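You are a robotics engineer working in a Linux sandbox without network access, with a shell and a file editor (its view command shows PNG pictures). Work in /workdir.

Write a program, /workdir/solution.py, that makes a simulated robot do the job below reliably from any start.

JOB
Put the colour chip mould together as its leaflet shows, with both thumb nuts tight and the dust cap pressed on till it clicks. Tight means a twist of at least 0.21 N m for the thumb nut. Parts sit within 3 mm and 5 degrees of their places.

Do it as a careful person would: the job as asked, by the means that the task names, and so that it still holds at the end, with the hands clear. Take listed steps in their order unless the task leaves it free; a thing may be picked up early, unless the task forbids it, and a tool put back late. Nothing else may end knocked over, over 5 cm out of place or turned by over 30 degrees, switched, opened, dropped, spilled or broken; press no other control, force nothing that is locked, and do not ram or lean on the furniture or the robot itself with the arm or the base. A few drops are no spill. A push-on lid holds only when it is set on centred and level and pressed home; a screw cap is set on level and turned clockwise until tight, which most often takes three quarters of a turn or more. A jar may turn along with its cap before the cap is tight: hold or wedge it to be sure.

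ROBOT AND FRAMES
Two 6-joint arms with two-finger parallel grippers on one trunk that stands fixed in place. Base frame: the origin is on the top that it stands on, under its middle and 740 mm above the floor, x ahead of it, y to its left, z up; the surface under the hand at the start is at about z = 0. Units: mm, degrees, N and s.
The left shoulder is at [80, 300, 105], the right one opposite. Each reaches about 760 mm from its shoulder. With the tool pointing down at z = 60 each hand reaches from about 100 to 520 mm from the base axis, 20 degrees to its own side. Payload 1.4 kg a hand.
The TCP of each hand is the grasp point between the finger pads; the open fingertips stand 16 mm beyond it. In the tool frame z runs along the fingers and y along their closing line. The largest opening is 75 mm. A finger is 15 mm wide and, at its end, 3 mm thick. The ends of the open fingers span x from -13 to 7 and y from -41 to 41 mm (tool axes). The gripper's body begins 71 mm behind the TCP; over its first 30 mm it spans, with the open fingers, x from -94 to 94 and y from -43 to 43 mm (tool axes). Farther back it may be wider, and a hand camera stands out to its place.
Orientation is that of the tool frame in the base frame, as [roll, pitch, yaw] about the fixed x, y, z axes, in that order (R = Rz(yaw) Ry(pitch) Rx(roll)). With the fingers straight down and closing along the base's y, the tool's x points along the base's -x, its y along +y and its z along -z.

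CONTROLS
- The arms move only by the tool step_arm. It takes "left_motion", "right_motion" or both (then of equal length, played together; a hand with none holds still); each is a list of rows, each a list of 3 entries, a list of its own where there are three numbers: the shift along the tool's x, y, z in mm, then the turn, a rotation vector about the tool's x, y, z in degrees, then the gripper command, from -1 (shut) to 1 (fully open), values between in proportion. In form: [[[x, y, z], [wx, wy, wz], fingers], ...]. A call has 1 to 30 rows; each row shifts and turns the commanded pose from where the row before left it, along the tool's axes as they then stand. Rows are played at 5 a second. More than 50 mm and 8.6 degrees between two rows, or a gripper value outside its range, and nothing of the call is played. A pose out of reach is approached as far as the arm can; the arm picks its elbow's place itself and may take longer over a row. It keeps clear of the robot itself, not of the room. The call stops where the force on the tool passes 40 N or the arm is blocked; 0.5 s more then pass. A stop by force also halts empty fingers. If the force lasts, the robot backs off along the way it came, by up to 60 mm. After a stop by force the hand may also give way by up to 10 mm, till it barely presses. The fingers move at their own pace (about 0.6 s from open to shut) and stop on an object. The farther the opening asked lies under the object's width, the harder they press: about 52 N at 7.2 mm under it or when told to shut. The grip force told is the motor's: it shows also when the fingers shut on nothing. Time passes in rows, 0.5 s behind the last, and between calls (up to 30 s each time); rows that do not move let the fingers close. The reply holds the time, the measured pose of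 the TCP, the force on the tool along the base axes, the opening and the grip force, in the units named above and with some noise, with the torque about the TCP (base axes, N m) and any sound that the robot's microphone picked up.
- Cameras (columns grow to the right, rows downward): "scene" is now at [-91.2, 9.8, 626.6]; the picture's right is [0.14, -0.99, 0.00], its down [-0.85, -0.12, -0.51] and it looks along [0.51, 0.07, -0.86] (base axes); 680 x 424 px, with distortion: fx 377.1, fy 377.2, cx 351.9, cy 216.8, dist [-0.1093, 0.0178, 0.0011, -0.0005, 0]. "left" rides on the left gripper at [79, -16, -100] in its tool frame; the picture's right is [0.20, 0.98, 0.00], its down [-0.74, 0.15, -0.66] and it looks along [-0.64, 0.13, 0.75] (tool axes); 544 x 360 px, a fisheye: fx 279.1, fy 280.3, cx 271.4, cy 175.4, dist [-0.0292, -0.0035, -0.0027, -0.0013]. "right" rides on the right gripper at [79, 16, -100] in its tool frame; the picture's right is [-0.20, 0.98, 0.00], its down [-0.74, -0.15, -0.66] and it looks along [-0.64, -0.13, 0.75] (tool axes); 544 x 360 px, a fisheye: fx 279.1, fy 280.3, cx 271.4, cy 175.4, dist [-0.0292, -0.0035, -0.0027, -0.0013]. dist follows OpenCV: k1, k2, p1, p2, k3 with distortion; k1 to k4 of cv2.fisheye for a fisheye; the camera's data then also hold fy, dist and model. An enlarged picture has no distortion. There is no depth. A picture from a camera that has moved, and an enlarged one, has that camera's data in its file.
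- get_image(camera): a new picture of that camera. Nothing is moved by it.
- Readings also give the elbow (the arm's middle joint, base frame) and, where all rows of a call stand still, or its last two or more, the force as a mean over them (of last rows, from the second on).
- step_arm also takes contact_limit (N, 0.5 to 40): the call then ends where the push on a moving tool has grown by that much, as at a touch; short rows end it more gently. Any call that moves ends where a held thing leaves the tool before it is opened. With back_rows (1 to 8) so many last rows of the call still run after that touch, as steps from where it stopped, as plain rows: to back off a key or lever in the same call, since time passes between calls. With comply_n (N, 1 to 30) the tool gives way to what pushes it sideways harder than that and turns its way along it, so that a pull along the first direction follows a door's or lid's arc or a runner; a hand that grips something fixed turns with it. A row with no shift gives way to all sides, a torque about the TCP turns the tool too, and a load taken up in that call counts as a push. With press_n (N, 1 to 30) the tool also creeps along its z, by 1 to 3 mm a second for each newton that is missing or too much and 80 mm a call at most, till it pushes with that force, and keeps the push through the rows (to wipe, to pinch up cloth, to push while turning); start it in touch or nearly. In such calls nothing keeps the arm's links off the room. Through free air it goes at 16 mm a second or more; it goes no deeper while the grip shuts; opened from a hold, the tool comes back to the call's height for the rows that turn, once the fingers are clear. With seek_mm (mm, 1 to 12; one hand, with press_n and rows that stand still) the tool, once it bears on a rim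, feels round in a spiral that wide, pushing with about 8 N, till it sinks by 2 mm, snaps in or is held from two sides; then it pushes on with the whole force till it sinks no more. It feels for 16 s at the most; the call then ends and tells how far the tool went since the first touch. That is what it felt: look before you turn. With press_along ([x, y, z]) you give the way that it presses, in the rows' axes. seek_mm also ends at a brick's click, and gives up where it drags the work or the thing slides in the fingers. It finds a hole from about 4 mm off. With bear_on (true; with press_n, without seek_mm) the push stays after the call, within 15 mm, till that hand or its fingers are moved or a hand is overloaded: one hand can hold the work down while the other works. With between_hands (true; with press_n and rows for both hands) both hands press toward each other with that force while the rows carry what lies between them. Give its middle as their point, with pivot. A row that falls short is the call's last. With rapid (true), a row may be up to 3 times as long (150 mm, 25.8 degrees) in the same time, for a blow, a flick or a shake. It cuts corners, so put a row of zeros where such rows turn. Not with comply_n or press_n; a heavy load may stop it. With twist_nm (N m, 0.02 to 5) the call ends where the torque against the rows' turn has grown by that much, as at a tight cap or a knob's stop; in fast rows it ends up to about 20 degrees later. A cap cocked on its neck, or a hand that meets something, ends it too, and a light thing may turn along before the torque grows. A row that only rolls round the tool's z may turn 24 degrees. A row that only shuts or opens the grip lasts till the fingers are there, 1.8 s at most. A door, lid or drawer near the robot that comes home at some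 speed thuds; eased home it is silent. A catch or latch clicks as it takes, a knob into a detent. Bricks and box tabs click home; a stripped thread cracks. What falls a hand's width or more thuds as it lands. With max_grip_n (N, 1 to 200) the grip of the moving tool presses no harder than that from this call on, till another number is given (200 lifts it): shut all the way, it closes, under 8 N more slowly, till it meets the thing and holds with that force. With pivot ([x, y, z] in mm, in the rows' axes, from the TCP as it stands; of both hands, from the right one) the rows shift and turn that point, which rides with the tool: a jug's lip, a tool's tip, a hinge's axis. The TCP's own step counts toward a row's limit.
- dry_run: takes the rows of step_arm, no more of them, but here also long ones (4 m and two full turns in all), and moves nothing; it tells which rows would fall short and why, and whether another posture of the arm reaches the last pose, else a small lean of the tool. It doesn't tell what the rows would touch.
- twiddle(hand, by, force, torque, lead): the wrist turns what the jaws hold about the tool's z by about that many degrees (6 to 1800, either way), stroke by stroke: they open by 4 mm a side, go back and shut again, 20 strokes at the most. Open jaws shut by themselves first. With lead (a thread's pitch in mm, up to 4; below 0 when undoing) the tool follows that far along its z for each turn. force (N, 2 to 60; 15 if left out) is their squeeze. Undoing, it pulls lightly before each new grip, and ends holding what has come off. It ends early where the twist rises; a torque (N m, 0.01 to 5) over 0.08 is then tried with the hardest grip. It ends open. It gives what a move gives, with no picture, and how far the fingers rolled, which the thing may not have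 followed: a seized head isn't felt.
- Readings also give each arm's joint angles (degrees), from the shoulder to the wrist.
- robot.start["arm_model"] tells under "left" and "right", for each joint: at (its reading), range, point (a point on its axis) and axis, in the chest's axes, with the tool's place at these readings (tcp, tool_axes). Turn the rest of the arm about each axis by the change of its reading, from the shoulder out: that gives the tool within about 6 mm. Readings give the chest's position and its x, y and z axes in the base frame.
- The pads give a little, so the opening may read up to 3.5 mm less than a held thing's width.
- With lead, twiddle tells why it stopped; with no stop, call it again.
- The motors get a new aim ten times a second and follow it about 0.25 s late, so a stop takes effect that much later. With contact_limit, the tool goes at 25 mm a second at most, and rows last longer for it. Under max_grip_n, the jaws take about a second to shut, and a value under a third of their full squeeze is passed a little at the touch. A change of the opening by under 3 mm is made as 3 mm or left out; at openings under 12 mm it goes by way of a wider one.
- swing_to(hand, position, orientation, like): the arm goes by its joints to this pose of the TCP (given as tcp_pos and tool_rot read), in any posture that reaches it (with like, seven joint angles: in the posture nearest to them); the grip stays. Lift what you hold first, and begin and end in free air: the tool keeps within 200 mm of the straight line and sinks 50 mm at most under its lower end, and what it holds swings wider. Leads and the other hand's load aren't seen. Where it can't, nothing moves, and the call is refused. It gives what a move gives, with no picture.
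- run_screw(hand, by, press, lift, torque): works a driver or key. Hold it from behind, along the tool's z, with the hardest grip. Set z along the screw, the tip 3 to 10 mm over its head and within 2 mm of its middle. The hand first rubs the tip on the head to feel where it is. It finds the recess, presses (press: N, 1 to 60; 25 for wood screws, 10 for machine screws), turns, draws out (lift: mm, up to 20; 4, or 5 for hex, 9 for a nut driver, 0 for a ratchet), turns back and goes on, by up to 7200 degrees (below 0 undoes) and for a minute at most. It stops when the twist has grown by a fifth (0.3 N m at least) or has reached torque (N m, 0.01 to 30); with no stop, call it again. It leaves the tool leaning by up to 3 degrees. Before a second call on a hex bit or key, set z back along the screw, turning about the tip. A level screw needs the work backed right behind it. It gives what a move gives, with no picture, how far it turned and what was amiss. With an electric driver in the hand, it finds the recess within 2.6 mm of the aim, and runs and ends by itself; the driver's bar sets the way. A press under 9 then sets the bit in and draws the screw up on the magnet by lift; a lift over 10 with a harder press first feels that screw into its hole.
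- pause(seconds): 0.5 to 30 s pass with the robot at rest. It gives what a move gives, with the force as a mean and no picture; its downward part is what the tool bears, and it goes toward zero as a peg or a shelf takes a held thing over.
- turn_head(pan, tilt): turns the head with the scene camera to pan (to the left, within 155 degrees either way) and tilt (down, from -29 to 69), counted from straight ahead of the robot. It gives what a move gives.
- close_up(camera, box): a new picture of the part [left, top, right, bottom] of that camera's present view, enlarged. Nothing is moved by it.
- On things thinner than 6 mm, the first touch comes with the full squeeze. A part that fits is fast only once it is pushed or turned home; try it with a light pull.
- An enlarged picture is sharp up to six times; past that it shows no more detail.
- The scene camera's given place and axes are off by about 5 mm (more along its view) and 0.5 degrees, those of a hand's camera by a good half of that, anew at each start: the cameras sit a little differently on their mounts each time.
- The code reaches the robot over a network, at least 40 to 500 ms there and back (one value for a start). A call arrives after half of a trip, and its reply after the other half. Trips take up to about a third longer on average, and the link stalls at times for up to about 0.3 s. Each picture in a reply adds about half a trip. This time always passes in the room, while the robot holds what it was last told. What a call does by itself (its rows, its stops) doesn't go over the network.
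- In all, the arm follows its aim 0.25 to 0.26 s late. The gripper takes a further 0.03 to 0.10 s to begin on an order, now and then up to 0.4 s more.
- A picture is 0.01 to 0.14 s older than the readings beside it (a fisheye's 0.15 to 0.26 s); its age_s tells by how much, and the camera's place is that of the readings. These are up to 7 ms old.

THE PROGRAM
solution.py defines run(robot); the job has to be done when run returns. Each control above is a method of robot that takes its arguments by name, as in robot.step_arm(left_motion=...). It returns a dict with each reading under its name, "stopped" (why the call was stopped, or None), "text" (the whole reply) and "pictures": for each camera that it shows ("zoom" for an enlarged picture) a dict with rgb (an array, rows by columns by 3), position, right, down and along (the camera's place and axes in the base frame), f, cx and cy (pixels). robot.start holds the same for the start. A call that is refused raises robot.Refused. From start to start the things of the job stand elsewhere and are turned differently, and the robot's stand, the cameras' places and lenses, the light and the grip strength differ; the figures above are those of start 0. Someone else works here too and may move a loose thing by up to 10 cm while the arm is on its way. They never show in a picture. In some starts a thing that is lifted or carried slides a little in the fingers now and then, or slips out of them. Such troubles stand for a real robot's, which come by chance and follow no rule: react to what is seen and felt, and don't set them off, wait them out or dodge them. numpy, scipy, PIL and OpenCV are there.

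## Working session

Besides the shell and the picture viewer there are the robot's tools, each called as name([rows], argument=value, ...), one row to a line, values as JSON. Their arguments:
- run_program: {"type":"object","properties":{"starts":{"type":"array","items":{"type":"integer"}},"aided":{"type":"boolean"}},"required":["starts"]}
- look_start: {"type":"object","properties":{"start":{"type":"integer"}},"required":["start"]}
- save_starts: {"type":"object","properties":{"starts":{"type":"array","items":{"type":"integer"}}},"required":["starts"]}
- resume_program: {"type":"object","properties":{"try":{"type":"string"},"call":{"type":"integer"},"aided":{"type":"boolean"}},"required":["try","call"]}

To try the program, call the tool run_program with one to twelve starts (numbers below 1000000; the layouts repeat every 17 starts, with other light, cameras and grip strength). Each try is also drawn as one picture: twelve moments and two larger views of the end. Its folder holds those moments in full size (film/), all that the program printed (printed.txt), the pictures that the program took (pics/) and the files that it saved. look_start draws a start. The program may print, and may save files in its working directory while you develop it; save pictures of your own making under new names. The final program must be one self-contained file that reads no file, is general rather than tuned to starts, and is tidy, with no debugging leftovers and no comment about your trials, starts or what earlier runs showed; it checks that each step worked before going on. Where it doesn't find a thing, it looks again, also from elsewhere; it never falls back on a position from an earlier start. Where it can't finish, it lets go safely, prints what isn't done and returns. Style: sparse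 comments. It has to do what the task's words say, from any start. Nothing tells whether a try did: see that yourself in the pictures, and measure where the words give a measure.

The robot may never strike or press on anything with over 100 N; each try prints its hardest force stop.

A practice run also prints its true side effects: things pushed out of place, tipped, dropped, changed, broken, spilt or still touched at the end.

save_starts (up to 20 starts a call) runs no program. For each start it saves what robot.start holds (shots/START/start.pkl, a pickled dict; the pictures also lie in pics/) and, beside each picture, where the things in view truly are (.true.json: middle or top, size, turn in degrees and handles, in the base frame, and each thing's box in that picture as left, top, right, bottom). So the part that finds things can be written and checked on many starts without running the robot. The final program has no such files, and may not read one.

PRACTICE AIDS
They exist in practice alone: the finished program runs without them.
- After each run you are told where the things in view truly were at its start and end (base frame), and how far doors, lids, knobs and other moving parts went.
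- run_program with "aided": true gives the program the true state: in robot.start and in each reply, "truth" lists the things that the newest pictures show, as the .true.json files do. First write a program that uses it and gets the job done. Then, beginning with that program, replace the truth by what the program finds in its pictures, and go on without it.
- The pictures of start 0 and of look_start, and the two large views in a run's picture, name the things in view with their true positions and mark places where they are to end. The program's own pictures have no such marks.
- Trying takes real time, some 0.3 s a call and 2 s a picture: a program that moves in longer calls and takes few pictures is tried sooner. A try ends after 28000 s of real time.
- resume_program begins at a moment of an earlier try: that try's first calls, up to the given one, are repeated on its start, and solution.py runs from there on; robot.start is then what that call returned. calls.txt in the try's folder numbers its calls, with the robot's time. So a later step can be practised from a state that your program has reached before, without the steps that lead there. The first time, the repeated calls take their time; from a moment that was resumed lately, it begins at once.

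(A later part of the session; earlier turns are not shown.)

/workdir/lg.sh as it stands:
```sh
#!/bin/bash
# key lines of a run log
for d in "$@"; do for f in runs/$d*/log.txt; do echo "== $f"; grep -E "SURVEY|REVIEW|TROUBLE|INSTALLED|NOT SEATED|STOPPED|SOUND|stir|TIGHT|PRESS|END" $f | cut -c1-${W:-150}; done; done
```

run_program(starts=[171,187,189,192,193,195,196,198], aided=true)

```text
start 171: the program ran to its end; ended at 1950 s after 1261 calls; force stops 0; side effects: none; picture: runs/041_start171/film.png
truly, at the start (base frame, mm): mould bolster middle [245.0, -35.0, 42.0], turned -90.0 degrees; cavity insert middle [107.0, 52.0, 13.0], turned 94.0 degrees; guide pin middle [413.0, 312.0, 7.0], turned 1.0 degrees; core pin middle [446.0, 185.0, 23.0], turned 66.0 degrees; cavity insert middle [322.0, 119.0, 21.0], turned 153.0 degrees; guide pin middle [456.0, 151.0, 29.0], turned 101.0 degrees; core pin middle [483.0, 234.0, 5.0], turned 90.0 degrees; runner block middle [189.0, 270.0, 21.0], turned -165.0 degrees; top plate middle [390.0, -55.0, 23.0], turned -90.0 degrees; sprue bush middle [444.0, 112.0, 25.0], turned -137.0 degrees; locating ring middle [171.0, -207.0, 14.0], turned 16.0 degrees; dust cap middle [166.0, -146.0, 16.0], turned 124.0 degrees; thumb nut middle [247.0, -267.0, 17.0], turned 45.0 degrees; thumb nut middle [338.0, -249.0, 17.0], turned -87.0 degrees; orange t-shirt middle [353.0, 414.0, 32.0], its own corners (two of the hem, then the upper outer ends) [[393.0, 367.0, 2.0], [353.0, 431.0, 1.0], [372.0, 525.0, 7.0], [422.0, 445.0, 13.0]], the middle of its top edge [374.0, 534.0, 4.0], 18% lying open; folded orange t-shirt middle [281.0, -478.0, 31.0], turned -89.0 degrees
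truly, at the end (base frame, mm): mould bolster middle [245.0, -35.0, 42.0], turned -90.0 degrees; guide pin middle [229.0, -93.0, 39.0], turned 45.0 degrees; core pin middle [234.0, 2.0, 43.0], turned 44.0 degrees; cavity insert middle [246.0, -63.0, 31.0], turned -90.0 degrees; guide pin middle [261.0, 23.0, 39.0], turned 14.0 degrees; core pin middle [256.0, -72.0, 42.0], turned 157.0 degrees; top plate middle [245.0, -36.0, 51.0], turned -90.0 degrees; sprue bush middle [245.0, -35.0, 61.0], turned -167.0 degrees; locating ring middle [245.0, -35.0, 63.0], turned -40.0 degrees; dust cap middle [245.0, -35.0, 78.0], turned -156.0 degrees; thumb nut middle [246.0, 45.0, 67.0], turned 161.0 degrees; thumb nut middle [245.0, -115.0, 67.0], turned -120.0 degrees; orange t-shirt middle [353.0, 414.0, 32.0], its own corners (two of the hem, then the upper outer ends) [[393.0, 367.0, 2.0], [353.0, 431.0, 1.0], [372.0, 525.0, 7.0], [422.0, 445.0, 13.0]], the middle of its top edge [374.0, 534.0, 4.0], 18% lying open; folded orange t-shirt middle [281.0, -478.0, 31.0], turned -89.0 degrees; folded orange t-shirt middle [279.0, -486.0, 10.0], turned -91.0 degrees; air compressor power switch middle [615.0, 616.0, 43.0], turned to -0.0 degrees (shut 0.0, open 50.0)
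truly, parts that move: air compressor power switch turns from 0 (shut) to 50 (open) degrees: -0 at the start, -0 to -0 on the way, -0 at the end
The mould is together, its nuts are tight and the cap has clicked.

start 187: the program ran to its end; ended at 1938 s after 1036 calls; force stops 0; side effects: none; picture: runs/041_start187/film.png
truly, at the start (base frame, mm): mould bolster middle [245.0, -35.0, 42.0], turned -90.0 degrees; cavity insert middle [107.0, 60.0, 13.0], turned 86.0 degrees; guide pin middle [427.0, 242.0, 29.0], turned -52.0 degrees; core pin middle [426.0, 187.0, 23.0], turned 95.0 degrees; cavity insert middle [265.0, 238.0, 21.0], turned 6.0 degrees; guide pin middle [461.0, -15.0, 29.0], turned -37.0 degrees; core pin middle [480.0, 49.0, 9.0], turned 95.0 degrees; runner block middle [115.0, -38.0, 13.0], turned -75.0 degrees; top plate middle [390.0, -55.0, 23.0], turned -90.0 degrees; sprue bush middle [453.0, -351.0, 25.0], turned -113.0 degrees; locating ring middle [363.0, -252.0, 14.0], turned 6.0 degrees; dust cap middle [452.0, -127.0, 16.0], turned -146.0 degrees; thumb nut middle [157.0, -121.0, 13.0], turned 79.0 degrees; thumb nut middle [177.0, -187.0, 17.0], turned 115.0 degrees; orange t-shirt middle [353.0, 414.0, 32.0], its own corners (two of the hem, then the upper outer ends) [[393.0, 367.0, 2.0], [353.0, 431.0, 1.0], [372.0, 525.0, 7.0], [422.0, 445.0, 13.0]], the middle of its top edge [374.0, 534.0, 4.0], 19% lying open; folded orange t-shirt middle [281.0, -478.0, 31.0], turned -89.0 degrees
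truly, at the end (base frame, mm): mould bolster middle [245.0, -34.0, 42.0], turned -90.0 degrees; guide pin middle [261.0, 24.0, 39.0], turned -129.0 degrees; core pin middle [234.0, 3.0, 43.0], turned 94.0 degrees; cavity insert middle [245.0, -63.0, 31.0], turned -91.0 degrees; guide pin middle [228.0, -92.0, 39.0], turned 165.0 degrees; core pin middle [255.0, -72.0, 42.0], turned 172.0 degrees; top plate middle [244.0, -34.0, 51.0], turned -90.0 degrees; locating ring middle [244.0, -33.0, 63.0], turned 46.0 degrees; dust cap middle [244.0, -33.0, 78.0], turned -118.0 degrees; thumb nut middle [245.0, 46.0, 67.0], turned 160.0 degrees; thumb nut middle [244.0, -114.0, 67.0], turned -40.0 degrees; orange t-shirt middle [353.0, 414.0, 32.0], its own corners (two of the hem, then the upper outer ends) [[393.0, 367.0, 2.0], [353.0, 431.0, 1.0], [372.0, 525.0, 7.0], [422.0, 445.0, 13.0]], the middle of its top edge [374.0, 534.0, 4.0], 19% lying open; folded orange t-shirt middle [281.0, -478.0, 31.0], turned -89.0 degrees; folded orange t-shirt middle [279.0, -486.0, 10.0], turned -91.0 degrees; air compressor power switch middle [615.0, 616.0, 43.0], turned to -0.0 degrees (shut 0.0, open 50.0)
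truly, parts that move: air compressor power switch turns from 0 (shut) to 50 (open) degrees: -0 at the start, -0 to -0 on the way, -0 at the end
The mould is together, its nuts are tight and the cap has clicked.

start 189: the program ran to its end; ended at 1998 s after 1131 calls; force stops 0; side effects: none; picture: runs/041_start189/film.png
truly, at the start (base frame, mm): mould bolster middle [245.0, 115.0, 42.0], turned -90.0 degrees; cavity insert middle [87.0, 110.0, 13.0], turned 114.0 degrees; guide pin middle [452.0, 297.0, 29.0], turned -168.0 degrees; core pin middle [472.0, 335.0, 15.0], turned -9.0 degrees; guide pin middle [431.0, 390.0, 29.0], turned -164.0 degrees; core pin middle [444.0, 161.0, 23.0], turned 126.0 degrees; runner block middle [273.0, 337.0, 21.0], turned -54.0 degrees; top plate middle [390.0, 95.0, 23.0], turned -90.0 degrees; sprue bush middle [175.0, -83.0, 25.0], turned 0.0 degrees; locating ring middle [330.0, -89.0, 14.0], turned -10.0 degrees; dust cap middle [301.0, -162.0, 16.0], turned 113.0 degrees; thumb nut middle [156.0, 27.0, 10.0], turned 110.0 degrees; thumb nut middle [474.0, -150.0, 12.0], turned -78.0 degrees; folded orange t-shirt middle [281.0, -328.0, 31.0], turned -89.0 degrees; folded orange t-shirt middle [279.0, -336.0, 10.0], turned -91.0 degrees; blue kit board middle [315.0, 115.0, 12.0], turned -90.0 degrees
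truly, at the end (base frame, mm): mould bolster middle [245.0, 115.0, 42.0], turned -90.0 degrees; guide pin middle [261.0, 174.0, 39.0], turned 103.0 degrees; core pin middle [235.0, 154.0, 43.0], turned -58.0 degrees; guide pin middle [229.0, 58.0, 39.0], turned 127.0 degrees; core pin middle [256.0, 78.0, 42.0], turned 117.0 degrees; runner block middle [246.0, 116.0, 31.0], turned -90.0 degrees; top plate middle [245.0, 116.0, 51.0], turned -90.0 degrees; locating ring middle [244.0, 117.0, 63.0], turned 0.0 degrees; dust cap middle [244.0, 116.0, 78.0], turned 140.0 degrees; thumb nut middle [245.0, 35.0, 67.0], turned 144.0 degrees; thumb nut middle [245.0, 195.0, 67.0], turned -52.0 degrees; folded orange t-shirt middle [281.0, -328.0, 31.0], turned -89.0 degrees; folded orange t-shirt middle [279.0, -336.0, 10.0], turned -91.0 degrees; orange t-shirt middle [353.0, 564.0, 32.0], its own corners (two of the hem, then the upper outer ends) [[393.0, 517.0, 2.0], [353.0, 581.0, 1.0], [372.0, 675.0, 7.0], [422.0, 594.0, 13.0]], the middle of its top edge [374.0, 684.0, 3.0], 19% lying open
The mould is together, its nuts are tight and the cap has clicked.

start 192: the program ran to its end; ended at 1338 s after 868 calls; force stops 0; side effects: none; picture: runs/041_start192/film.png
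truly, at the start (base frame, mm): mould bolster middle [245.0, 15.0, 42.0], turned -90.0 degrees; cavity insert middle [325.0, 260.0, 21.0], turned 32.0 degrees; guide pin middle [438.0, 51.0, 29.0], turned -82.0 degrees; core pin middle [457.0, 313.0, 23.0], turned 85.0 degrees; cavity insert middle [331.0, 187.0, 21.0], turned -41.0 degrees; guide pin middle [450.0, 135.0, 29.0], turned -58.0 degrees; core pin middle [471.0, 221.0, 15.0], turned 32.0 degrees; runner block middle [89.0, 58.0, 13.0], turned -96.0 degrees; top plate middle [390.0, -5.0, 23.0], turned -90.0 degrees; sprue bush middle [299.0, -175.0, 25.0], turned -95.0 degrees; locating ring middle [394.0, -260.0, 14.0], turned -96.0 degrees; dust cap middle [311.0, -269.0, 16.0], turned -100.0 degrees; thumb nut middle [156.0, -70.0, 10.0], turned -94.0 degrees; thumb nut middle [213.0, -179.0, 17.0], turned -178.0 degrees; orange t-shirt middle [353.0, 464.0, 32.0], its own corners (two of the hem, then the upper outer ends) [[393.0, 417.0, 2.0], [353.0, 481.0, 1.0], [372.0, 575.0, 7.0], [422.0, 495.0, 13.0]], the middle of its top edge [374.0, 584.0, 4.0], 19% lying open; folded orange t-shirt middle [281.0, -428.0, 31.0], turned -89.0 degrees
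truly, at the end (base frame, mm): mould bolster middle [245.0, 16.0, 42.0], turned -90.0 degrees; cavity insert middle [244.0, -13.0, 31.0], turned -90.0 degrees; guide pin middle [228.0, -42.0, 39.0], turned -111.0 degrees; core pin middle [233.0, 53.0, 43.0], turned 72.0 degrees; cavity insert middle [244.0, 44.0, 31.0], turned 90.0 degrees; guide pin middle [261.0, 73.0, 39.0], turned -123.0 degrees; core pin middle [255.0, -22.0, 42.0], turned -45.0 degrees; top plate middle [244.0, 16.0, 51.0], turned -90.0 degrees; locating ring middle [244.0, 16.0, 63.0], turned -55.0 degrees; dust cap middle [244.0, 16.0, 78.0], turned -56.0 degrees; thumb nut middle [245.0, 96.0, 67.0], turned -119.0 degrees; thumb nut middle [244.0, -64.0, 67.0], turned 155.0 degrees; orange t-shirt middle [353.0, 464.0, 32.0], its own corners (two of the hem, then the upper outer ends) [[393.0, 417.0, 2.0], [353.0, 481.0, 1.0], [372.0, 575.0, 7.0], [422.0, 495.0, 13.0]], the middle of its top edge [374.0, 584.0, 4.0], 19% lying open; folded orange t-shirt middle [281.0, -428.0, 31.0], turned -89.0 degrees; folded orange t-shirt middle [279.0, -436.0, 10.0], turned -91.0 degrees; air compressor power switch middle [615.0, 666.0, 43.0], turned to -0.0 degrees (shut 0.0, open 50.0)
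truly, parts that move: air compressor power switch turns from 0 (shut) to 50 (open) degrees: -0 at the start, -0 to -0 on the way, -0 at the end
The mould is together, its nuts are tight and the cap has clicked.

start 193: the program ran to its end; ended at 1469 s after 889 calls; force stops 0; side effects: none; picture: runs/041_start193/film.png
truly, at the start (base frame, mm): mould bolster middle [245.0, -185.0, 42.0], turned -90.0 degrees; cavity insert middle [323.0, 9.0, 21.0], turned -9.0 degrees; guide pin middle [428.0, 121.0, 29.0], turned 162.0 degrees; core pin middle [473.0, 46.0, 15.0], turned -2.0 degrees; cavity insert middle [353.0, 81.0, 21.0], turned -127.0 degrees; guide pin middle [444.0, -248.0, 29.0], turned -80.0 degrees; core pin middle [437.0, -78.0, 23.0], turned -14.0 degrees; runner block middle [104.0, 14.0, 13.0], turned 148.0 degrees; top plate middle [390.0, -205.0, 23.0], turned -90.0 degrees; sprue bush middle [270.0, -446.0, 25.0], turned 142.0 degrees; locating ring middle [402.0, -409.0, 14.0], turned 85.0 degrees; dust cap middle [337.0, -468.0, 16.0], turned 25.0 degrees; thumb nut middle [179.0, -409.0, 17.0], turned 160.0 degrees; thumb nut middle [166.0, -358.0, 17.0], turned 135.0 degrees; orange t-shirt middle [353.0, 264.0, 32.0], its own corners (two of the hem, then the upper outer ends) [[393.0, 217.0, 2.0], [353.0, 281.0, 1.0], [372.0, 375.0, 7.0], [422.0, 295.0, 13.0]], the middle of its top edge [374.0, 384.0, 4.0], 19% lying open; folded orange t-shirt middle [281.0, -628.0, 31.0], turned -89.0 degrees
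truly, at the end (base frame, mm): mould bolster middle [244.0, -185.0, 42.0], turned -90.0 degrees; cavity insert middle [244.0, -156.0, 31.0], turned 90.0 degrees; guide pin middle [260.0, -126.0, 39.0], turned 101.0 degrees; core pin middle [233.0, -147.0, 43.0], turned -27.0 degrees; cavity insert middle [245.0, -212.0, 31.0], turned -90.0 degrees; guide pin middle [228.0, -242.0, 39.0], turned 7.0 degrees; core pin middle [255.0, -221.0, 42.0], turned -76.0 degrees; top plate middle [244.0, -184.0, 51.0], turned -90.0 degrees; locating ring middle [243.0, -184.0, 63.0], turned 91.0 degrees; dust cap middle [243.0, -183.0, 78.0], turned 86.0 degrees; thumb nut middle [245.0, -105.0, 67.0], turned -32.0 degrees; thumb nut middle [244.0, -265.0, 67.0], turned -1.0 degrees; orange t-shirt middle [353.0, 264.0, 32.0], its own corners (two of the hem, then the upper outer ends) [[393.0, 217.0, 2.0], [353.0, 281.0, 1.0], [372.0, 375.0, 7.0], [422.0, 295.0, 13.0]], the middle of its top edge [374.0, 384.0, 4.0], 19% lying open; folded orange t-shirt middle [281.0, -628.0, 31.0], turned -89.0 degrees; folded orange t-shirt middle [279.0, -636.0, 10.0], turned -91.0 degrees; air compressor power switch middle [615.0, 466.0, 43.0], turned to -0.0 degrees (shut 0.0, open 50.0)
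truly, parts that move: air compressor power switch turns from 0 (shut) to 50 (open) degrees: -0 at the start, -0 to -0 on the way, -0 at the end
The mould is together, its nuts are tight and the cap has clicked.

start 195: the program ran to its end; ended at 1459 s after 921 calls; force stops 0; side effects: none; picture: runs/041_start195/film.png
truly, at the start (base frame, mm): mould bolster middle [245.0, 15.0, 42.0], turned -90.0 degrees; cavity insert middle [156.0, 50.0, 19.0], turned 97.0 degrees; guide pin middle [421.0, 206.0, 29.0], turned -80.0 degrees; core pin middle [436.0, 255.0, 23.0], turned -23.0 degrees; cavity insert middle [252.0, 332.0, 21.0], turned 67.0 degrees; guide pin middle [426.0, 327.0, 29.0], turned 81.0 degrees; core pin middle [427.0, 145.0, 23.0], turned -76.0 degrees; runner block middle [200.0, 221.0, 21.0], turned 156.0 degrees; top plate middle [390.0, -5.0, 23.0], turned -90.0 degrees; sprue bush middle [448.0, -255.0, 25.0], turned -75.0 degrees; locating ring middle [330.0, -258.0, 14.0], turned -167.0 degrees; dust cap middle [397.0, -249.0, 16.0], turned -90.0 degrees; thumb nut middle [184.0, -117.0, 17.0], turned 1.0 degrees; thumb nut middle [156.0, -3.0, 12.0], turned -29.0 degrees; orange t-shirt middle [353.0, 464.0, 32.0], its own corners (two of the hem, then the upper outer ends) [[393.0, 417.0, 2.0], [353.0, 481.0, 1.0], [372.0, 575.0, 7.0], [422.0, 495.0, 13.0]], the middle of its top edge [374.0, 584.0, 4.0], 19% lying open; folded orange t-shirt middle [281.0, -428.0, 31.0], turned -89.0 degrees
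truly, at the end (base frame, mm): mould bolster middle [245.0, 16.0, 42.0], turned -90.0 degrees; cavity insert middle [245.0, 44.0, 31.0], turned 90.0 degrees; guide pin middle [261.0, 74.0, 39.0], turned -154.0 degrees; core pin middle [234.0, 53.0, 43.0], turned -32.0 degrees; cavity insert middle [245.0, -13.0, 31.0], turned -90.0 degrees; guide pin middle [228.0, -42.0, 39.0], turned 22.0 degrees; core pin middle [255.0, -22.0, 42.0], turned -91.0 degrees; top plate middle [244.0, 17.0, 51.0], turned -91.0 degrees; locating ring middle [244.0, 16.0, 63.0], turned -116.0 degrees; dust cap middle [244.0, 16.0, 78.0], turned -46.0 degrees; thumb nut middle [245.0, 96.0, 67.0], turned 54.0 degrees; thumb nut middle [244.0, -64.0, 67.0], turned 132.0 degrees; folded orange t-shirt middle [281.0, -428.0, 31.0], turned -89.0 degrees; orange t-shirt middle [353.0, 464.0, 32.0], its own corners (two of the hem, then the upper outer ends) [[393.0, 417.0, 2.0], [353.0, 481.0, 1.0], [372.0, 575.0, 7.0], [422.0, 495.0, 13.0]], the middle of its top edge [374.0, 584.0, 4.0], 19% lying open; folded orange t-shirt middle [279.0, -436.0, 10.0], turned -91.0 degrees; air compressor power switch middle [615.0, 666.0, 43.0], turned to -0.0 degrees (shut 0.0, open 50.0)
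truly, parts that move: air compressor power switch turns from 0 (shut) to 50 (open) degrees: -0 at the start, -0 to -0 on the way, -0 at the end
The mould is together, its nuts are tight and the cap has clicked.

start 196: the program ran to its end; ended at 1666 s after 1074 calls; force stops 0; side effects: none; picture: runs/041_start196/film.png
truly, at the start (base frame, mm): mould bolster middle [245.0, -85.0, 42.0], turned -90.0 degrees; cavity insert middle [185.0, 115.0, 21.0], turned 137.0 degrees; guide pin middle [451.0, 115.0, 29.0], turned 145.0 degrees; core pin middle [445.0, 0.0, 23.0], turned 109.0 degrees; cavity insert middle [150.0, -26.0, 18.0], turned 108.0 degrees; guide pin middle [458.0, 73.0, 29.0], turned 30.0 degrees; core pin middle [423.0, 185.0, 23.0], turned 126.0 degrees; runner block middle [199.0, 261.0, 10.0], turned -35.0 degrees; top plate middle [390.0, -105.0, 23.0], turned -90.0 degrees; sprue bush middle [201.0, -363.0, 25.0], turned 179.0 degrees; locating ring middle [158.0, -165.0, 12.0], turned -88.0 degrees; dust cap middle [382.0, -380.0, 16.0], turned -8.0 degrees; thumb nut middle [179.0, -224.0, 17.0], turned 79.0 degrees; thumb nut middle [156.0, -316.0, 10.0], turned -63.0 degrees; orange t-shirt middle [353.0, 364.0, 32.0], its own corners (two of the hem, then the upper outer ends) [[393.0, 317.0, 2.0], [353.0, 381.0, 1.0], [372.0, 475.0, 7.0], [422.0, 395.0, 13.0]], the middle of its top edge [374.0, 484.0, 4.0], 19% lying open; blue kit board middle [315.0, -85.0, 12.0], turned -90.0 degrees
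truly, at the end (base frame, mm): mould bolster middle [245.0, -84.0, 42.0], turned -90.0 degrees; cavity insert middle [245.0, -56.0, 31.0], turned 90.0 degrees; guide pin middle [261.0, -26.0, 39.0], turned 85.0 degrees; core pin middle [257.0, -121.0, 42.0], turned 62.0 degrees; cavity insert middle [245.0, -112.0, 31.0], turned -90.0 degrees; guide pin middle [229.0, -142.0, 39.0], turned -3.0 degrees; core pin middle [234.0, -47.0, 43.0], turned 136.0 degrees; top plate middle [245.0, -85.0, 51.0], turned -90.0 degrees; locating ring middle [246.0, -85.0, 63.0], turned -161.0 degrees; dust cap middle [246.0, -85.0, 78.0], turned 92.0 degrees; thumb nut middle [245.0, -164.0, 67.0], turned -180.0 degrees; thumb nut middle [245.0, -4.0, 67.0], turned 168.0 degrees; orange t-shirt middle [353.0, 364.0, 32.0], its own corners (two of the hem, then the upper outer ends) [[393.0, 317.0, 2.0], [353.0, 381.0, 1.0], [372.0, 475.0, 7.0], [422.0, 395.0, 13.0]], the middle of its top edge [374.0, 484.0, 4.0], 19% lying open; folded orange t-shirt middle [281.0, -528.0, 31.0], turned -89.0 degrees; folded orange t-shirt middle [279.0, -536.0, 10.0], turned -91.0 degrees; air compressor power switch middle [615.0, 566.0, 43.0], turned to -0.0 degrees (shut 0.0, open 50.0)
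truly, parts that move: air compressor power switch turns from 0 (shut) to 50 (open) degrees: -0 at the start, -0 to -0 on the way, -0 at the end
The mould is together, its nuts are tight and the cap has clicked.

start 198: the program ran to its end; ended at 1354 s after 809 calls; force stops 0; side effects: none; picture: runs/041_start198/film.png
truly, at the start (base frame, mm): mould bolster middle [245.0, 15.0, 42.0], turned -90.0 degrees; cavity insert middle [43.0, 123.0, 13.0], turned 25.0 degrees; guide pin middle [464.0, 116.0, 29.0], turned 71.0 degrees; core pin middle [435.0, 157.0, 23.0], turned -172.0 degrees; cavity insert middle [236.0, 214.0, 21.0], turned -97.0 degrees; guide pin middle [456.0, 314.0, 29.0], turned 176.0 degrees; core pin middle [427.0, 299.0, 23.0], turned -14.0 degrees; runner block middle [332.0, 280.0, 21.0], turned 38.0 degrees; top plate middle [390.0, -5.0, 23.0], turned -90.0 degrees; sprue bush middle [442.0, -152.0, 25.0], turned 33.0 degrees; locating ring middle [213.0, -241.0, 14.0], turned 117.0 degrees; dust cap middle [338.0, -259.0, 16.0], turned 20.0 degrees; thumb nut middle [179.0, -141.0, 17.0], turned 37.0 degrees; thumb nut middle [447.0, -228.0, 17.0], turned -92.0 degrees; orange t-shirt middle [353.0, 464.0, 32.0], its own corners (two of the hem, then the upper outer ends) [[393.0, 417.0, 2.0], [353.0, 481.0, 1.0], [372.0, 575.0, 7.0], [422.0, 495.0, 13.0]], the middle of its top edge [374.0, 584.0, 4.0], 19% lying open; folded orange t-shirt middle [281.0, -428.0, 31.0], turned -89.0 degrees
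truly, at the end (base frame, mm): mould bolster middle [245.0, 16.0, 42.0], turned -90.0 degrees; cavity insert middle [245.0, 44.0, 31.0], turned 90.0 degrees; guide pin middle [228.0, -42.0, 39.0], turned 45.0 degrees; core pin middle [234.0, 53.0, 43.0], turned -167.0 degrees; cavity insert middle [245.0, -12.0, 31.0], turned -90.0 degrees; guide pin middle [261.0, 73.0, 39.0], turned 76.0 degrees; core pin middle [256.0, -22.0, 42.0], turned -61.0 degrees; runner block middle [244.0, 16.0, 31.0], turned -90.0 degrees; top plate middle [244.0, 16.0, 51.0], turned -90.0 degrees; locating ring middle [244.0, 16.0, 63.0], turned 99.0 degrees; dust cap middle [244.0, 16.0, 78.0], turned 115.0 degrees; thumb nut middle [245.0, 96.0, 67.0], turned 83.0 degrees; thumb nut middle [244.0, -64.0, 67.0], turned -112.0 degrees; orange t-shirt middle [353.0, 464.0, 32.0], its own corners (two of the hem, then the upper outer ends) [[393.0, 417.0, 2.0], [353.0, 481.0, 1.0], [372.0, 575.0, 7.0], [422.0, 495.0, 13.0]], the middle of its top edge [374.0, 584.0, 4.0], 19% lying open; folded orange t-shirt middle [281.0, -428.0, 31.0], turned -89.0 degrees; folded orange t-shirt middle [279.0, -436.0, 10.0], turned -91.0 degrees
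The mould is together, its nuts are tight and the cap has clicked.
```

```bash
cd /workdir; W=170 ./lg.sh 041 | grep -E "==|TROUBLE|NOT SEATED|END|PRESS|SURVEY|BUG"; grep -c stir runs/041*/log.txt; ls runs/041_start198/film | head -20
```

```text
== runs/041_start171/log.txt
  472 SURVEY missing [] off [ 6.6 -4.4  0. ]
  574 TROUBLE the cavity insert is not where it was call 136 in ['install', 'approach', 'inspect']
  838 TROUBLE the left arm was stopped: stopped in row 30 (left hand): the held thing left the tool; the commanded pose is now the measured one call 331 in ['install', 'p
  928 TROUBLE the left arm was stopped: stopped in row 5 (left hand): the held thing left the tool; the commanded pose is now the measured one call 408 in ['install', 'ta
 2220 NOT SEATED sprue bush [  -0.9   -0.7    1.3    6.5   -0.9 -104.9] clock 1524.5 call 951
 2224 NOT SEATED sprue bush [  -0.9   -0.5    1.4    5.7   -0.8 -104.9] clock 1527.9 call 954
 2326 NOT SEATED dust cap [  0.1  -0.3   0.1   5.8  -4.9 164.8] clock 1629.9 call 1030
 2328 NOT SEATED dust cap [  0.   -0.1   0.1   5.5  -5.  164.8] clock 1632.8 call 1033
 2332 NOT SEATED dust cap [ -0.    0.1   0.2   5.7  -4.7 164.8] clock 1637.7 call 1036
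 2337 NOT SEATED dust cap [  0.3  -0.1   0.2   5.4  -4.3 164.9] clock 1646.1 call 1040
 2587 NOT SEATED dust cap [ -3.    1.6   1.8  -2.9  -0.6 -15. ] clock 1765.2 call 1127
 2591 NOT SEATED dust cap [ -2.4   1.4   2.4  -2.7  -0.6 -15. ] clock 1768.7 call 1130
 2595 NOT SEATED dust cap [ -0.9   1.    3.4  -2.6  -0.1 -15. ] clock 1773.5 call 1133
 2602 NOT SEATED dust cap [ -1.6   2.7   1.4  -2.6  -0.9 -15. ] clock 1782.0 call 1137
 2740 NOT SEATED dust cap [-2.5  2.9 -0.  -3.3  0.5 60. ] clock 1872.8 call 1208
 2743 NOT SEATED dust cap [-2.7  2.   0.9 -3.2  0.3 60. ] clock 1875.8 call 1211
 2833 PRESS True [-1.4  2.  18.2]
 2833 END None cpu 320 clock 1545.0 calls 1254
== runs/041_start187/log.txt
  367 SURVEY missing [] off [13.2  0.4 -0. ] FALSE core pin [508.7  69.3   6.4]
  773 TROUBLE the core pin is not where it was call 288 in ['install', 'approach', 'inspect']
 1034 TROUBLE the guide pin has slid too far in the fingers call 469 in ['install', 'insert']
 2279 PRESS True [ 0.3  0.6 18.5]
 2279 END None cpu 193 clock 1680.6 calls 1029
== runs/041_start189/log.txt
  459 SURVEY missing ['cavity insert', 'thumb nut'] off [3.3 3.8 0. ]
  517 TROUBLE the runner block is not where it was call 89 in ['install', 'approach', 'inspect']
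 1258 TROUBLE the thumb nut is not where it was call 524 in ['install', 'approach', 'inspect']
 2188 TROUBLE the left arm was stopped: stopped in row 5 (left hand): the held thing left the tool; the commanded pose is now the measured one call 899 in ['install', 'ta
 2622 PRESS True [-0.2  0.7 18.2]
 2622 END None cpu 274 clock 1981.5 calls 1124
== runs/041_start192/log.txt
  468 SURVEY missing [] off [ 0.8  3.7 -0. ]
 1837 PRESS True [ 1.4 -1.2 17.2]
 1837 END None cpu 215 clock 1324.3 calls 861
== runs/041_start193/log.txt
  460 SURVEY missing ['thumb nut'] off [ 8.1 -9.3  0. ]
 1977 PRESS True [ 0.2 -0.4 17.6]
 1977 END None cpu 231 clock 609.6 calls 883
== runs/041_start195/log.txt
  443 SURVEY missing [] off [ 8.2 -3.5  0. ]
 1930 PRESS True [ 0.3 -0.6 18. ]
 1930 END None cpu 221 clock 1444.7 calls 914
== runs/041_start196/log.txt
  386 SURVEY missing [] off [ 8.4 -9.8  0. ]
 1016 TROUBLE the core pin does not go in call 434 in ['install', 'insert']
 1113 TROUBLE the guide pin is not where it was call 496 in ['install', 'approach', 'inspect']
 2274 PRESS True [ 0.3  0.5 17.9]
 2274 END None cpu 216 clock 818.8 calls 1067
== runs/041_start198/log.txt
  275 SURVEY missing [] off [9.5 1.4 0. ]
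 1696 PRESS True [ 0.7  0.4 17.9]
 1696 END None cpu 158 clock 1124.4 calls 802
runs/041_start171/log.txt:14
runs/041_start187/log.txt:5
runs/041_start189/log.txt:5
runs/041_start192/log.txt:3
runs/041_start193/log.txt:8
runs/041_start195/log.txt:0
runs/041_start196/log.txt:23
runs/041_start198/log.txt:2
00_0s.png
01_35s.png
02_105s.png
03_153s.png
04_217s.png
05_300s.png
06_469s.png
07_647s.png
08_854s.png
09_1010s.png
10_1186s.png
11_1354s.png
```

View /workdir/runs/041_start198/film.png

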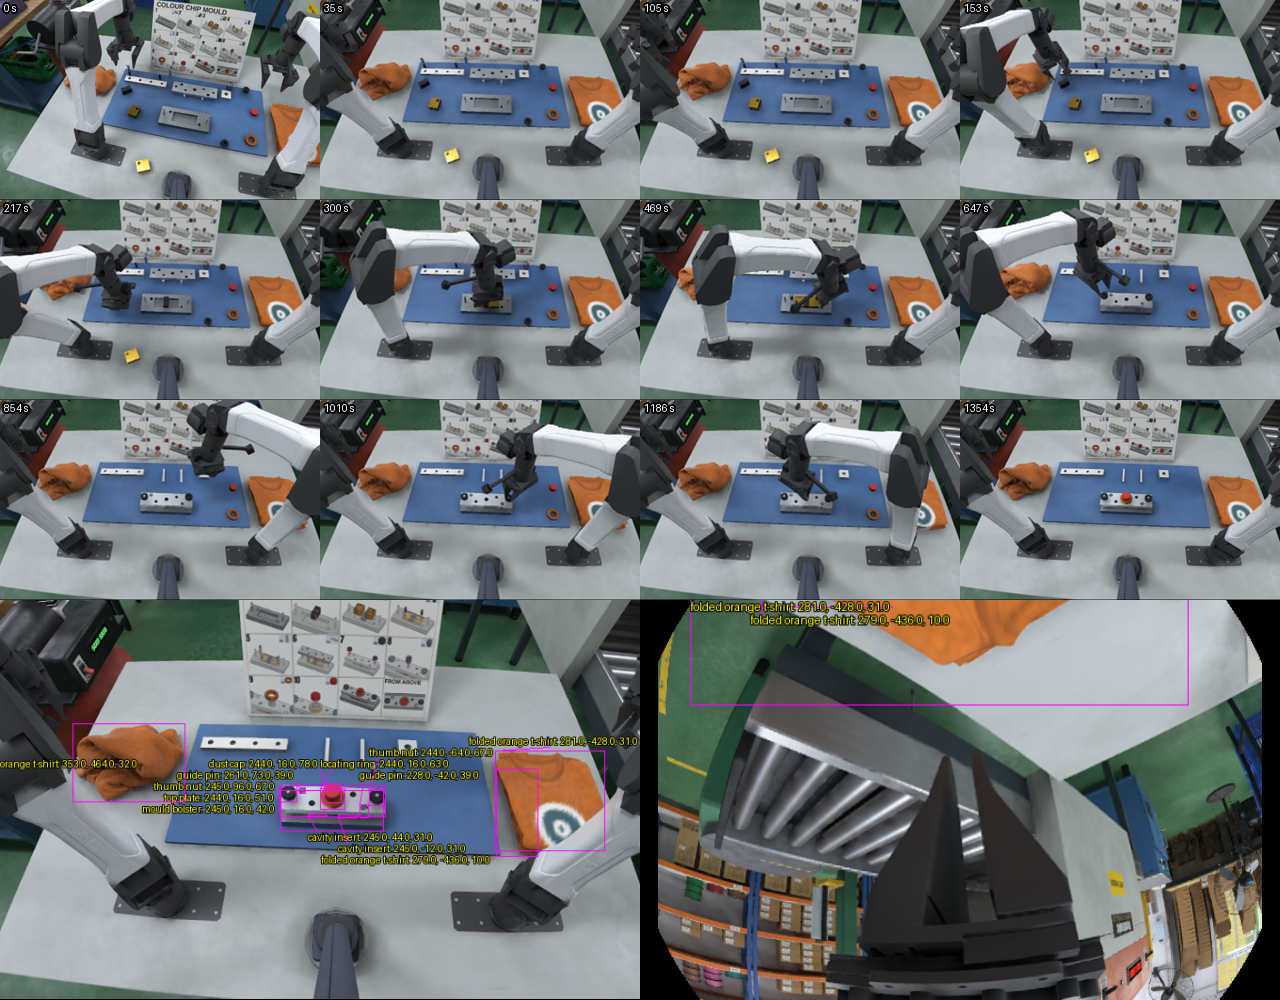

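```bash
cd /workdir && awk '$1>=2170' runs/041_start171/log.txt | cut -c1-175 | grep -v -E "  grip |  go |top plate|  bear" | head -120
```

```text
 2213   height 1.0 off [-2.8 -1.8] F [-0.4, 1.1, 0.5]
 2220   o322 bolster score 0.92 seen 163 sur 1 d [ 0.  -0.1 -0. ] [-0.  -0.  -0.1] at [253.7 -37.4  29.8] TRUE [245 -35  42] t0 y-90.0
 2220   o323 sprue bush score 0.66 seen 140 sur 28 d [ 2.  -2.6 -1. ] [ 5.1  2.9 -0. ] at [254.9 -41.1  60.1] TRUE [245 -37  63] t7 y-165.0
 2220 NOT SEATED sprue bush [  -0.9   -0.7    1.3    6.5   -0.9 -104.9] clock 1524.5 call 951
 2223   o325 bolster score 0.93 seen 227 sur 3 d [-0.2 -0.  -0.1] [ 0.   0.  -0.1] at [253.8 -37.1  29.8] TRUE [245 -35  42] t0 y-90.0
 2223   o326 sprue bush score 0.73 seen 129 sur 25 d [ 3.  -4.8 -2.7] [ 4.5  2.5 -0. ] at [256.3 -43.1  58.3] TRUE [245 -37  63] t7 y-165.0
 2224 NOT SEATED sprue bush [  -0.9   -0.5    1.4    5.7   -0.8 -104.9] clock 1527.9 call 954
 2227   o328 bolster score 0.86 seen 274 sur 2 d [ 0.2 -0.  -0.2] [ 0.1 -0.1 -0. ] at [254.3 -36.7  29.6] TRUE [245 -35  42] t0 y-90.0
 2228   o329 sprue bush score 0.74 seen 147 sur 19 d [ 3.9 -2.4 -2.2] [ 4.1  0.9 -0. ] at [256.9 -40.4  58.8] TRUE [245 -37  63] t7 y-165.0
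 2228 INSTALLED sprue bush [  -0.8   -0.4    0.    -0.     0.  -105. ] clock 1532.9 call 957
 2228 STATE setting in the locating ring 957
 2229 plan locating ring right cost 23.5 from [ 179.9 -211.3   27.4] z [-1.2  0.3 -9.9] to [254.1 -39.7  77.3] z [-0.7  1.2 -9.9] seat 0 [56, 56]
 2241   o330 kit board score 0.87 seen 137 sur 0 d [ 0.3  0.3 -0.4] [-0.   0.1  0. ] at [322.7 -34.8  -0.4] TRUE [315 -35  12] t0 y-90.0
 2241   o331 locating ring score 0.71 seen 393 sur 1 d [ 2.4  2.4 -1.3] [ 0.2 -0.7  0. ] at [ 181.5 -208.8   12.1] TRUE [ 171 -207   14] t0 y15.0
 2242   o332 polish locating ring 0.72 [ 181.5 -208.8   12. ] axis [-0.2  0.  10. ] TRUE [ 171 -207   14] t0 y15.0
 2242   o333 locating ring score 0.71 seen 393 sur 1 d [ 0.4 -0.2 -1.2] [-0.1 -0.5  0. ] at [ 181.5 -208.7   12.3] TRUE [ 171 -207   14] t0 y15.0
 2243 plan locating ring right cost 21.8 from [ 181.4 -208.7   27.4] z [-1.2  0.1 -9.9] to [254.1 -39.7  77.3] z [-0.7  1.2 -9.9] seat 0 [56, 56]
 2246   o334 locating ring score 0.72 seen 389 sur 1 d [ 0.8  0.  -1.1] [-0.1 -0.3 -0. ] at [ 181.5 -208.5   12.3] TRUE [ 171 -207   14] t0 y15.0
 2253   o335 locating ring score 0.71 seen 341 sur 0 d [ 0.2 -0.3 -0.9] [-0.1 -0.1  0. ] at [ 182.1 -209.2   55. ] TRUE [ 173 -207   56] t0 y15.0
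 2253   held [-1.1 -0.1 14.5] axis [  8.1   0.1 -56.7]
 2262   o336 locating ring score 0.73 seen 340 sur 1 d [ 0.1 -0.5 -1.5] [1.2 0.6 0. ] at [256.2 -41.6 108. ] TRUE [246 -37 110] t2 y-40.0
 2263   held [-1.1 -0.2 15. ] axis [  6.7   0.1 -56.9]
 2263   o338 bolster score 0.93 seen 305 sur 18 d [ 0.1 -0.3  0.9] [-0.2 -0.2 -0.2] at [255.  -37.7  30.7] TRUE [245 -35  42] t0 y-90.0
 2263   o339 sprue bush score 0.00 seen 0 sur 0 d [ 0.4 -1.2 -3.6] [-0. -0. -0.] at [254.7 -40.5  57.4] TRUE [245 -37  63] t7 y-165.0
 2268   o340 locating ring score 0.70 seen 339 sur 0 d [ 0.1 -0.4 -0.8] [-0.1 -0.2 -0. ] at [255.7 -40.9  90.1] TRUE [247 -39  91] t1 y-40.0
 2268   held [-1.1 -0.2 15. ] axis [  6.9   0.  -56.9]
 2268   o342 bolster score 0.98 seen 250 sur 7 d [0.1 0.4 0.8] [-0.  -0.2 -0.1] at [254.7 -36.8  30.7] TRUE [245 -35  42] t0 y-90.0
 2268   o343 sprue bush score 0.00 seen 0 sur 0 d [ 0.3 -1.3 -3.1] [-0.  0. -0.] at [254.5 -40.4  57.8] TRUE [245 -37  63] t7 y-165.0
 2271   height 23.8 off [-0.3 -0.5] F [-0.2, 0.4, -0.3]
 2273   height 23.0 off [0.1 0.9] F [0.3, -1.1, 0.7]
 2273   height 23.0 off [0.1 0.9] F [0.3, -1.1, 0.7]
 2274   height 15.4 off [-0.1 -0. ] F [0.1, -0.3, -0.7]
 2277   height 4.2 off [-0.5  0.6] F [-0.1, 0.3, -0.4]
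 2280   height 0.8 off [0.  0.9] F [-0.4, -0.8, 4.2]
 2280   height 0.8 off [0.  0.9] F [-0.4, -0.8, 4.2]
 2286   o345 bolster score 0.93 seen 396 sur 28 d [ 0.  -0.4  0.9] [-0.  -0.2 -0.1] at [254.8 -37.8  30.7] TRUE [245 -35  42] t0 y-90.0
 2287   o346 sprue bush score 0.61 seen 139 sur 46 d [ 1.5 -3.2 -2.1] [0.3 0.2 0. ] at [255.8 -42.8  58.9] TRUE [245 -37  63] t7 y-165.0
 2287   o347 locating ring score 0.70 seen 316 sur 1 d [ 0.1 -0.9  0.4] [-0.3 -0.1  0. ] at [254.4 -40.4  63.6] TRUE [245 -37  63] t0 y-40.0
 2287 INSTALLED locating ring [  0.1  -0.3   0.    0.   -0.  135. ] clock 1588.7 call 996
 2287 STATE setting in the dust cap 996
 2288 plan dust cap right cost 20.6 from [ 171.5 -149.1   28.8] z [ 1.2 -0.4 -9.9] to [252.6 -41.7  92.5] z [ 0.9  1.  -9.9] seat 0 [42, 42]
 2293   o348 kit board score 0.92 seen 142 sur 1 d [-1.1  0.1 -0.7] [-0.1  0.1  0.2] at [321.3 -33.3  -0.7] TRUE [315 -35  12] t0 y-90.0
 2293   o349 dust cap score 0.81 seen 214 sur 1 d [2.8 1.8 0. ] [-0.3 -0.2  0. ] at [ 176.8 -148.    16.1] TRUE [ 166 -146   16] t0 y124.0
 2294   o350 polish dust cap 0.81 [ 176.8 -148.    16.1] axis [-0.   0.1 10. ] TRUE [ 166 -146   16] t0 y124.0
 2294   o351 dust cap score 0.81 seen 215 sur 0 d [-0.1  0.   0.1] [-0.2 -0.1 -0. ] at [ 176.7 -148.    16.1] TRUE [ 166 -146   16] t0 y124.0
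 2294 plan dust cap right cost 20.0 from [ 174.1 -147.9   28.9] z [ 1.3  0.  -9.9] to [252.7 -41.7  92.5] z [ 0.9  1.  -9.9] seat 0 [42, 42]
 2297   o352 dust cap score 0.87 seen 209 sur 2 d [-0.6  1.1 -0.3] [ 0.2  0.1 -0. ] at [ 176.2 -146.8   15.8] TRUE [ 166 -146   16] t0 y124.0
 2304   o353 dust cap score 0.87 seen 166 sur 1 d [-0.  -0.2  0.3] [ 0.3 -0.1  0. ] at [ 175.3 -146.9   57. ] TRUE [ 165 -145   57] t0 y124.0
 2304   held [-1.8 -0.2 11.9] axis [ -7.4  -0.2 -56.8]
 2310   o354 dust cap score 0.84 seen 168 sur 1 d [ 0.6  0.4 -0.9] [ 0. -0.  0.] at [254.5 -40.1 111.1] TRUE [244 -38 112] t0 y166.0
 2310   held [-2.1 -0.2 12.6] axis [ -7.4  -0.2 -56.8]
 2311   o356 bolster score 0.96 seen 219 sur 4 d [-0.2  0.1  0. ] [ 0.1 -0.1 -0. ] at [254.5 -37.5  29.9] TRUE [245 -35  42] t0 y-90.0
 2311   o357 sprue bush score 0.66 seen 91 sur 35 d [ 3.  -0.5 -2.7] [0.3 0.3 0. ] at [257.2 -40.4  58.2] TRUE [245 -37  63] t7 y-165.0
 2315   o358 dust cap score 0.85 seen 166 sur 0 d [-0.2 -0.1  0.4] [-0.1  0.   0. ] at [255.4 -41.9  93.5] TRUE [244 -39  94] t0 y166.0
 2315   held [-1.9 -0.2 12.1] axis [ -7.5  -0.2 -56.8]
 2316   o360 bolster score 1.00 seen 85 sur 1 d [ 0.1  0.1 -0.1] [ 0.  -0.  -0.1] at [255.4 -38.1  29.8] TRUE [245 -35  42] t0 y-90.0
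 2316   o361 sprue bush score 0.91 seen 19 sur 14 d [ 2.2  0.7 -2.6] [0.1 0.1 0. ] at [258.3 -40.7  58.4] TRUE [245 -37  63] t7 y-165.0
 2317   height 9.6 off [ 0.2 -0.3] F [0.0, 0.0, -0.2]
 2319   height 7.3 off [0.7 0.1] F [0.4, 0.4, 0.2]
 2319   height 7.3 off [0.7 0.1] F [0.4, 0.4, 0.2]
 2321   height 1.0 off [0.1 0.7] F [-0.4, -0.5, 2.0]
 2321   height 1.0 off [0.1 0.7] F [-0.4, -0.5, 2.0]
 2326   o363 bolster score 0.96 seen 193 sur 1 d [-0.2 -0.1  0.2] [ 0.  -0.1 -0.1] at [255.8 -38.8  30.1] TRUE [245 -35  42] t0 y-90.0
 2326   o364 sprue bush score 0.00 seen 0 sur 0 d [ 1.5  1.1 -3.2] [-0.  0. -0.] at [258.5 -41.1  57.8] TRUE [245 -37  63] t7 y-165.0
 2326   o365 dust cap score 0.83 seen 224 sur 20 d [-0.1 -0.5  0.3] [ 4.8  2.4 -0. ] at [257.1 -42.9  80.1] TRUE [246 -39  81] t7 y167.0
 2326 NOT SEATED dust cap [  0.1  -0.3   0.1   5.8  -4.9 164.8] clock 1629.9 call 1030
 2328   o367 bolster score 0.94 seen 248 sur 4 d [-0.5 -0.3  0.2] [ 0.  -0.1 -0.2] at [254.9 -39.   30. ] TRUE [245 -35  42] t0 y-90.0
 2328   o368 sprue bush score 0.00 seen 0 sur 0 d [ 2.1  2.8 -3.9] [-0. -0.  0.] at [258.4 -39.4  57.1] TRUE [245 -37  63] t7 y-165.0
 2328   o369 dust cap score 0.88 seen 221 sur 19 d [-0.2 -0.3  0.3] [ 4.9  2.3 -0. ] at [256.4 -42.8  80.2] TRUE [246 -39  81] t7 y167.0
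 2328 NOT SEATED dust cap [  0.   -0.1   0.1   5.5  -5.  164.8] clock 1632.8 call 1033
 2332   o371 bolster score 0.96 seen 379 sur 9 d [ 0.4 -0.   0.3] [-0.1 -0.1 -0. ] at [254.4 -39.4  30.1] TRUE [245 -35  42] t0 y-90.0
 2332   o372 sprue bush score 0.00 seen 0 sur 0 d [-0.2  3.  -4.2] [-0. -0.  0.] at [254.8 -39.8  56.8] TRUE [245 -37  63] t7 y-165.0
 2332   o373 dust cap score 0.85 seen 228 sur 19 d [0.  0.2 0. ] [ 4.7  2.5 -0. ] at [255.3 -42.8  79.9] TRUE [246 -39  81] t7 y167.0
 2332 NOT SEATED dust cap [ -0.    0.1   0.2   5.7  -4.7 164.8] clock 1637.7 call 1036
 2337   o375 bolster score 1.00 seen 136 sur 5 d [ 0.8 -0.3 -0.8] [-0.1  0.  -0.1] at [255.4 -39.8  29.1] TRUE [245 -35  42] t0 y-90.0
 2337   o376 sprue bush score 0.00 seen 0 sur 0 d [ 2.9  0.6 -4.2] [-0. -0.  0.] at [258.6 -42.2  56.9] TRUE [245 -37  63] t7 y-165.0
 2337   o377 dust cap score 0.86 seen 222 sur 17 d [ 0.6 -0.3 -0.1] [ 4.4  2.4 -0. ] at [256.6 -43.3  79.8] TRUE [246 -39  81] t7 y167.0
 2337 NOT SEATED dust cap [  0.3  -0.1   0.2   5.4  -4.3 164.9] clock 1646.1 call 1040
 2337 plan dust cap right cost 21.4 from [254.4 -45.2  92.8] z [ 0.7  1.2 -9.9] to [254.4 -45.2  92.6] z [ 0.8  1.1 -9.9] seat 0 [42, 42]
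 2340   o378 dust cap score 0.83 seen 223 sur 0 d [0.4 1.7 0.2] [0.6 0.3 0. ] at [256.7 -41.7  80.3] TRUE [246 -39  81] t7 y167.0
 2340   o379 polish dust cap 0.83 [256.7 -41.7  80.3] axis [ 0.6 -1.   9.9] TRUE [246 -39  81] t7 y167.0
 2340   o380 dust cap score 0.83 seen 223 sur 9 d [ 4.6  1.3 -7.6] [-0.  0. -0.] at [256.7 -41.7  80.4] TRUE [246 -39  81] t7 y167.0
 2341 plan dust cap right cost 21.2 from [251.9 -44.3  99.3] z [ 0.7  1.4 -9.9] to [254.2 -45.3  92.7] z [ 0.8  1.1 -9.9] seat 0 [42, 42]
 2345   o381 dust cap score 0.89 seen 210 sur 3 d [ 1.7  1.6 -4.7] [0.  0.1 0. ] at [255.5 -40.6  81.8] TRUE [246 -39  81] t7 y167.0
 2352   o382 dust cap score 0.89 seen 170 sur 1 d [ 3.   1.1 -4.6] [-0.1 -0.2 -0. ] at [256.2 -43.5 121.1] TRUE [246 -40 120] t6 y167.0
 2352   held [-1.7  0.2 11.5] axis [ -7.2   0.2 -56.8]
 2355   o383 dust cap score 0.88 seen 173 sur 2 d [ 3.3  2.4 -4.4] [ 0.  -0.1 -0. ] at [258.5 -40.  104.4] TRUE [248 -39 105] t1 y-165.0
 2355   held [-2.2  0.2 12.3] axis [ -7.1   0.2 -56.9]
 2355   o385 bolster score 0.97 seen 222 sur 3 d [-0.1  0.2 -0.1] [ 0. -0. -0.] at [254.2 -38.3  29.9] TRUE [245 -35  42] t0 y-90.0
 2355   o386 sprue bush score 0.70 seen 81 sur 1 d [ 1.1  1.  -2.4] [ 0.1  0.1 -0. ] at [256.5 -40.8  58.8] TRUE [245 -37  63] t6 y-165.0
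 2358   o387 dust cap score 0.85 seen 170 sur 1 d [ 2.3  1.7 -2.9] [-0.2  0.1  0. ] at [257.4 -39.9  89.7] TRUE [248 -37  90] t1 y-165.0
 2358   held [-1.8  0.2 11.6] axis [ -7.3   0.2 -56.8]
 2358   o389 bolster score 1.00 seen 84 sur 1 d [ 0.1  0.1 -0.1] [ 0.  -0.  -0.1] at [254.5 -38.1  29.9] TRUE [245 -35  42] t0 y-90.0
 2358   o390 sprue bush score 0.95 seen 21 sur 3 d [ 1.7  1.1 -2.5] [0.1 0.1 0. ] at [257.1 -40.4  58.7] TRUE [245 -37  63] t6 y-165.0
 2362   height 9.0 off [-0.5 -0.1] F [-0.2, 0.4, 1.3]
 2364   height 8.9 off [-0.3 -0.1] F [0.0, -0.2, 0.5]
 2364   height 8.9 off [-0.3 -0.1] F [0.0, -0.2, 0.5]
 2366   height 4.2 off [-0.9 -1.4] F [-0.1, 0.0, 3.5]
 2369   height 3.3 off [-0.7 -0.7] F [0.7, 0.8, 6.9]
 2369   stir 3.5
 2380   height 4.3 off [-0.6 -0.8] F [-0.2, -1.2, 3.8]
 2387   o391 dust cap score 0.85 seen 158 sur 2 d [ 2.5  1.9 -3.3] [-1.9  2.1  0.1] at [256.7 -40.8  88.6] TRUE [246 -38  89] t3 y-165.0
 2387   held [-1.7  0.3 11.5] axis [-10.2   0.1 -56.4]
 2387   o393 bolster score 1.00 seen 82 sur 1 d [ 0.2  0.1 -0.1] [ 0.  -0.  -0.1] at [254.8 -38.4  29.8] TRUE [245 -35  42] t0 y-90.0
 2387   o394 sprue bush score 0.00 seen 0 sur 8 d [ 2.   1.5 -2.6] [-0.   0.1  0. ] at [257.7 -40.2  58.6] TRUE [245 -37  62] t6 y-165.0
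 2393   height 8.2 off [-1.  -1.4] F [0.4, -0.2, -0.2]
 2395   height 8.2 off [-1.  -1.4] F [1.1, -0.1, 0.0]
 2395   height 8.2 off [-1.  -1.4] F [1.1, -0.1, 0.0]
 2399   height 4.9 off [-1.3 -1. ] F [0.6, 0.2, 2.6]
 2403   height 4.4 off [-1.  -0.9] F [0.1, -0.3, 4.8]
 2403   stir 3.5
 2417   height 4.8 off [-1.3 -1.4] F [0.4, -0.5, 1.8]
 2422   o395 dust cap score 0.86 seen 159 sur 0 d [ 2.6  2.  -3.1] [ 0.1 -0.  -0. ] at [258.5 -39.1  91.4] TRUE [247 -36  91] t2 y-165.0
 2422   held [-1.5  0.3 11.3] axis [-10.2   0.1 -56.4]
 2422   o397 bolster score 1.00 seen 85 sur 1 d [ 0.2  0.1 -0.2] [ 0.  -0.  -0.1] at [255.6 -38.4  29.8] TRUE [245 -35  42] t0 y-90.0
 2422   o398 sprue bush score 0.75 seen 33 sur 13 d [ 2.   1.8 -2.4] [-0.   0.2 -0. ] at [258.3 -40.   58.8] TRUE [245 -37  62] t6 y-165.0
 2426   height 12.2 off [0.4 1.2] F [0.5, 0.4, 0.5]
 2431   height 10.5 off [0.7 1.7] F [-0.6, -0.2, 1.9]
 2431   height 10.5 off [0.7 1.7] F [-0.6, -0.2, 1.9]
 2436   height 8.1 off [1.3 2.7] F [-0.2, 0.3, 2.6]
```

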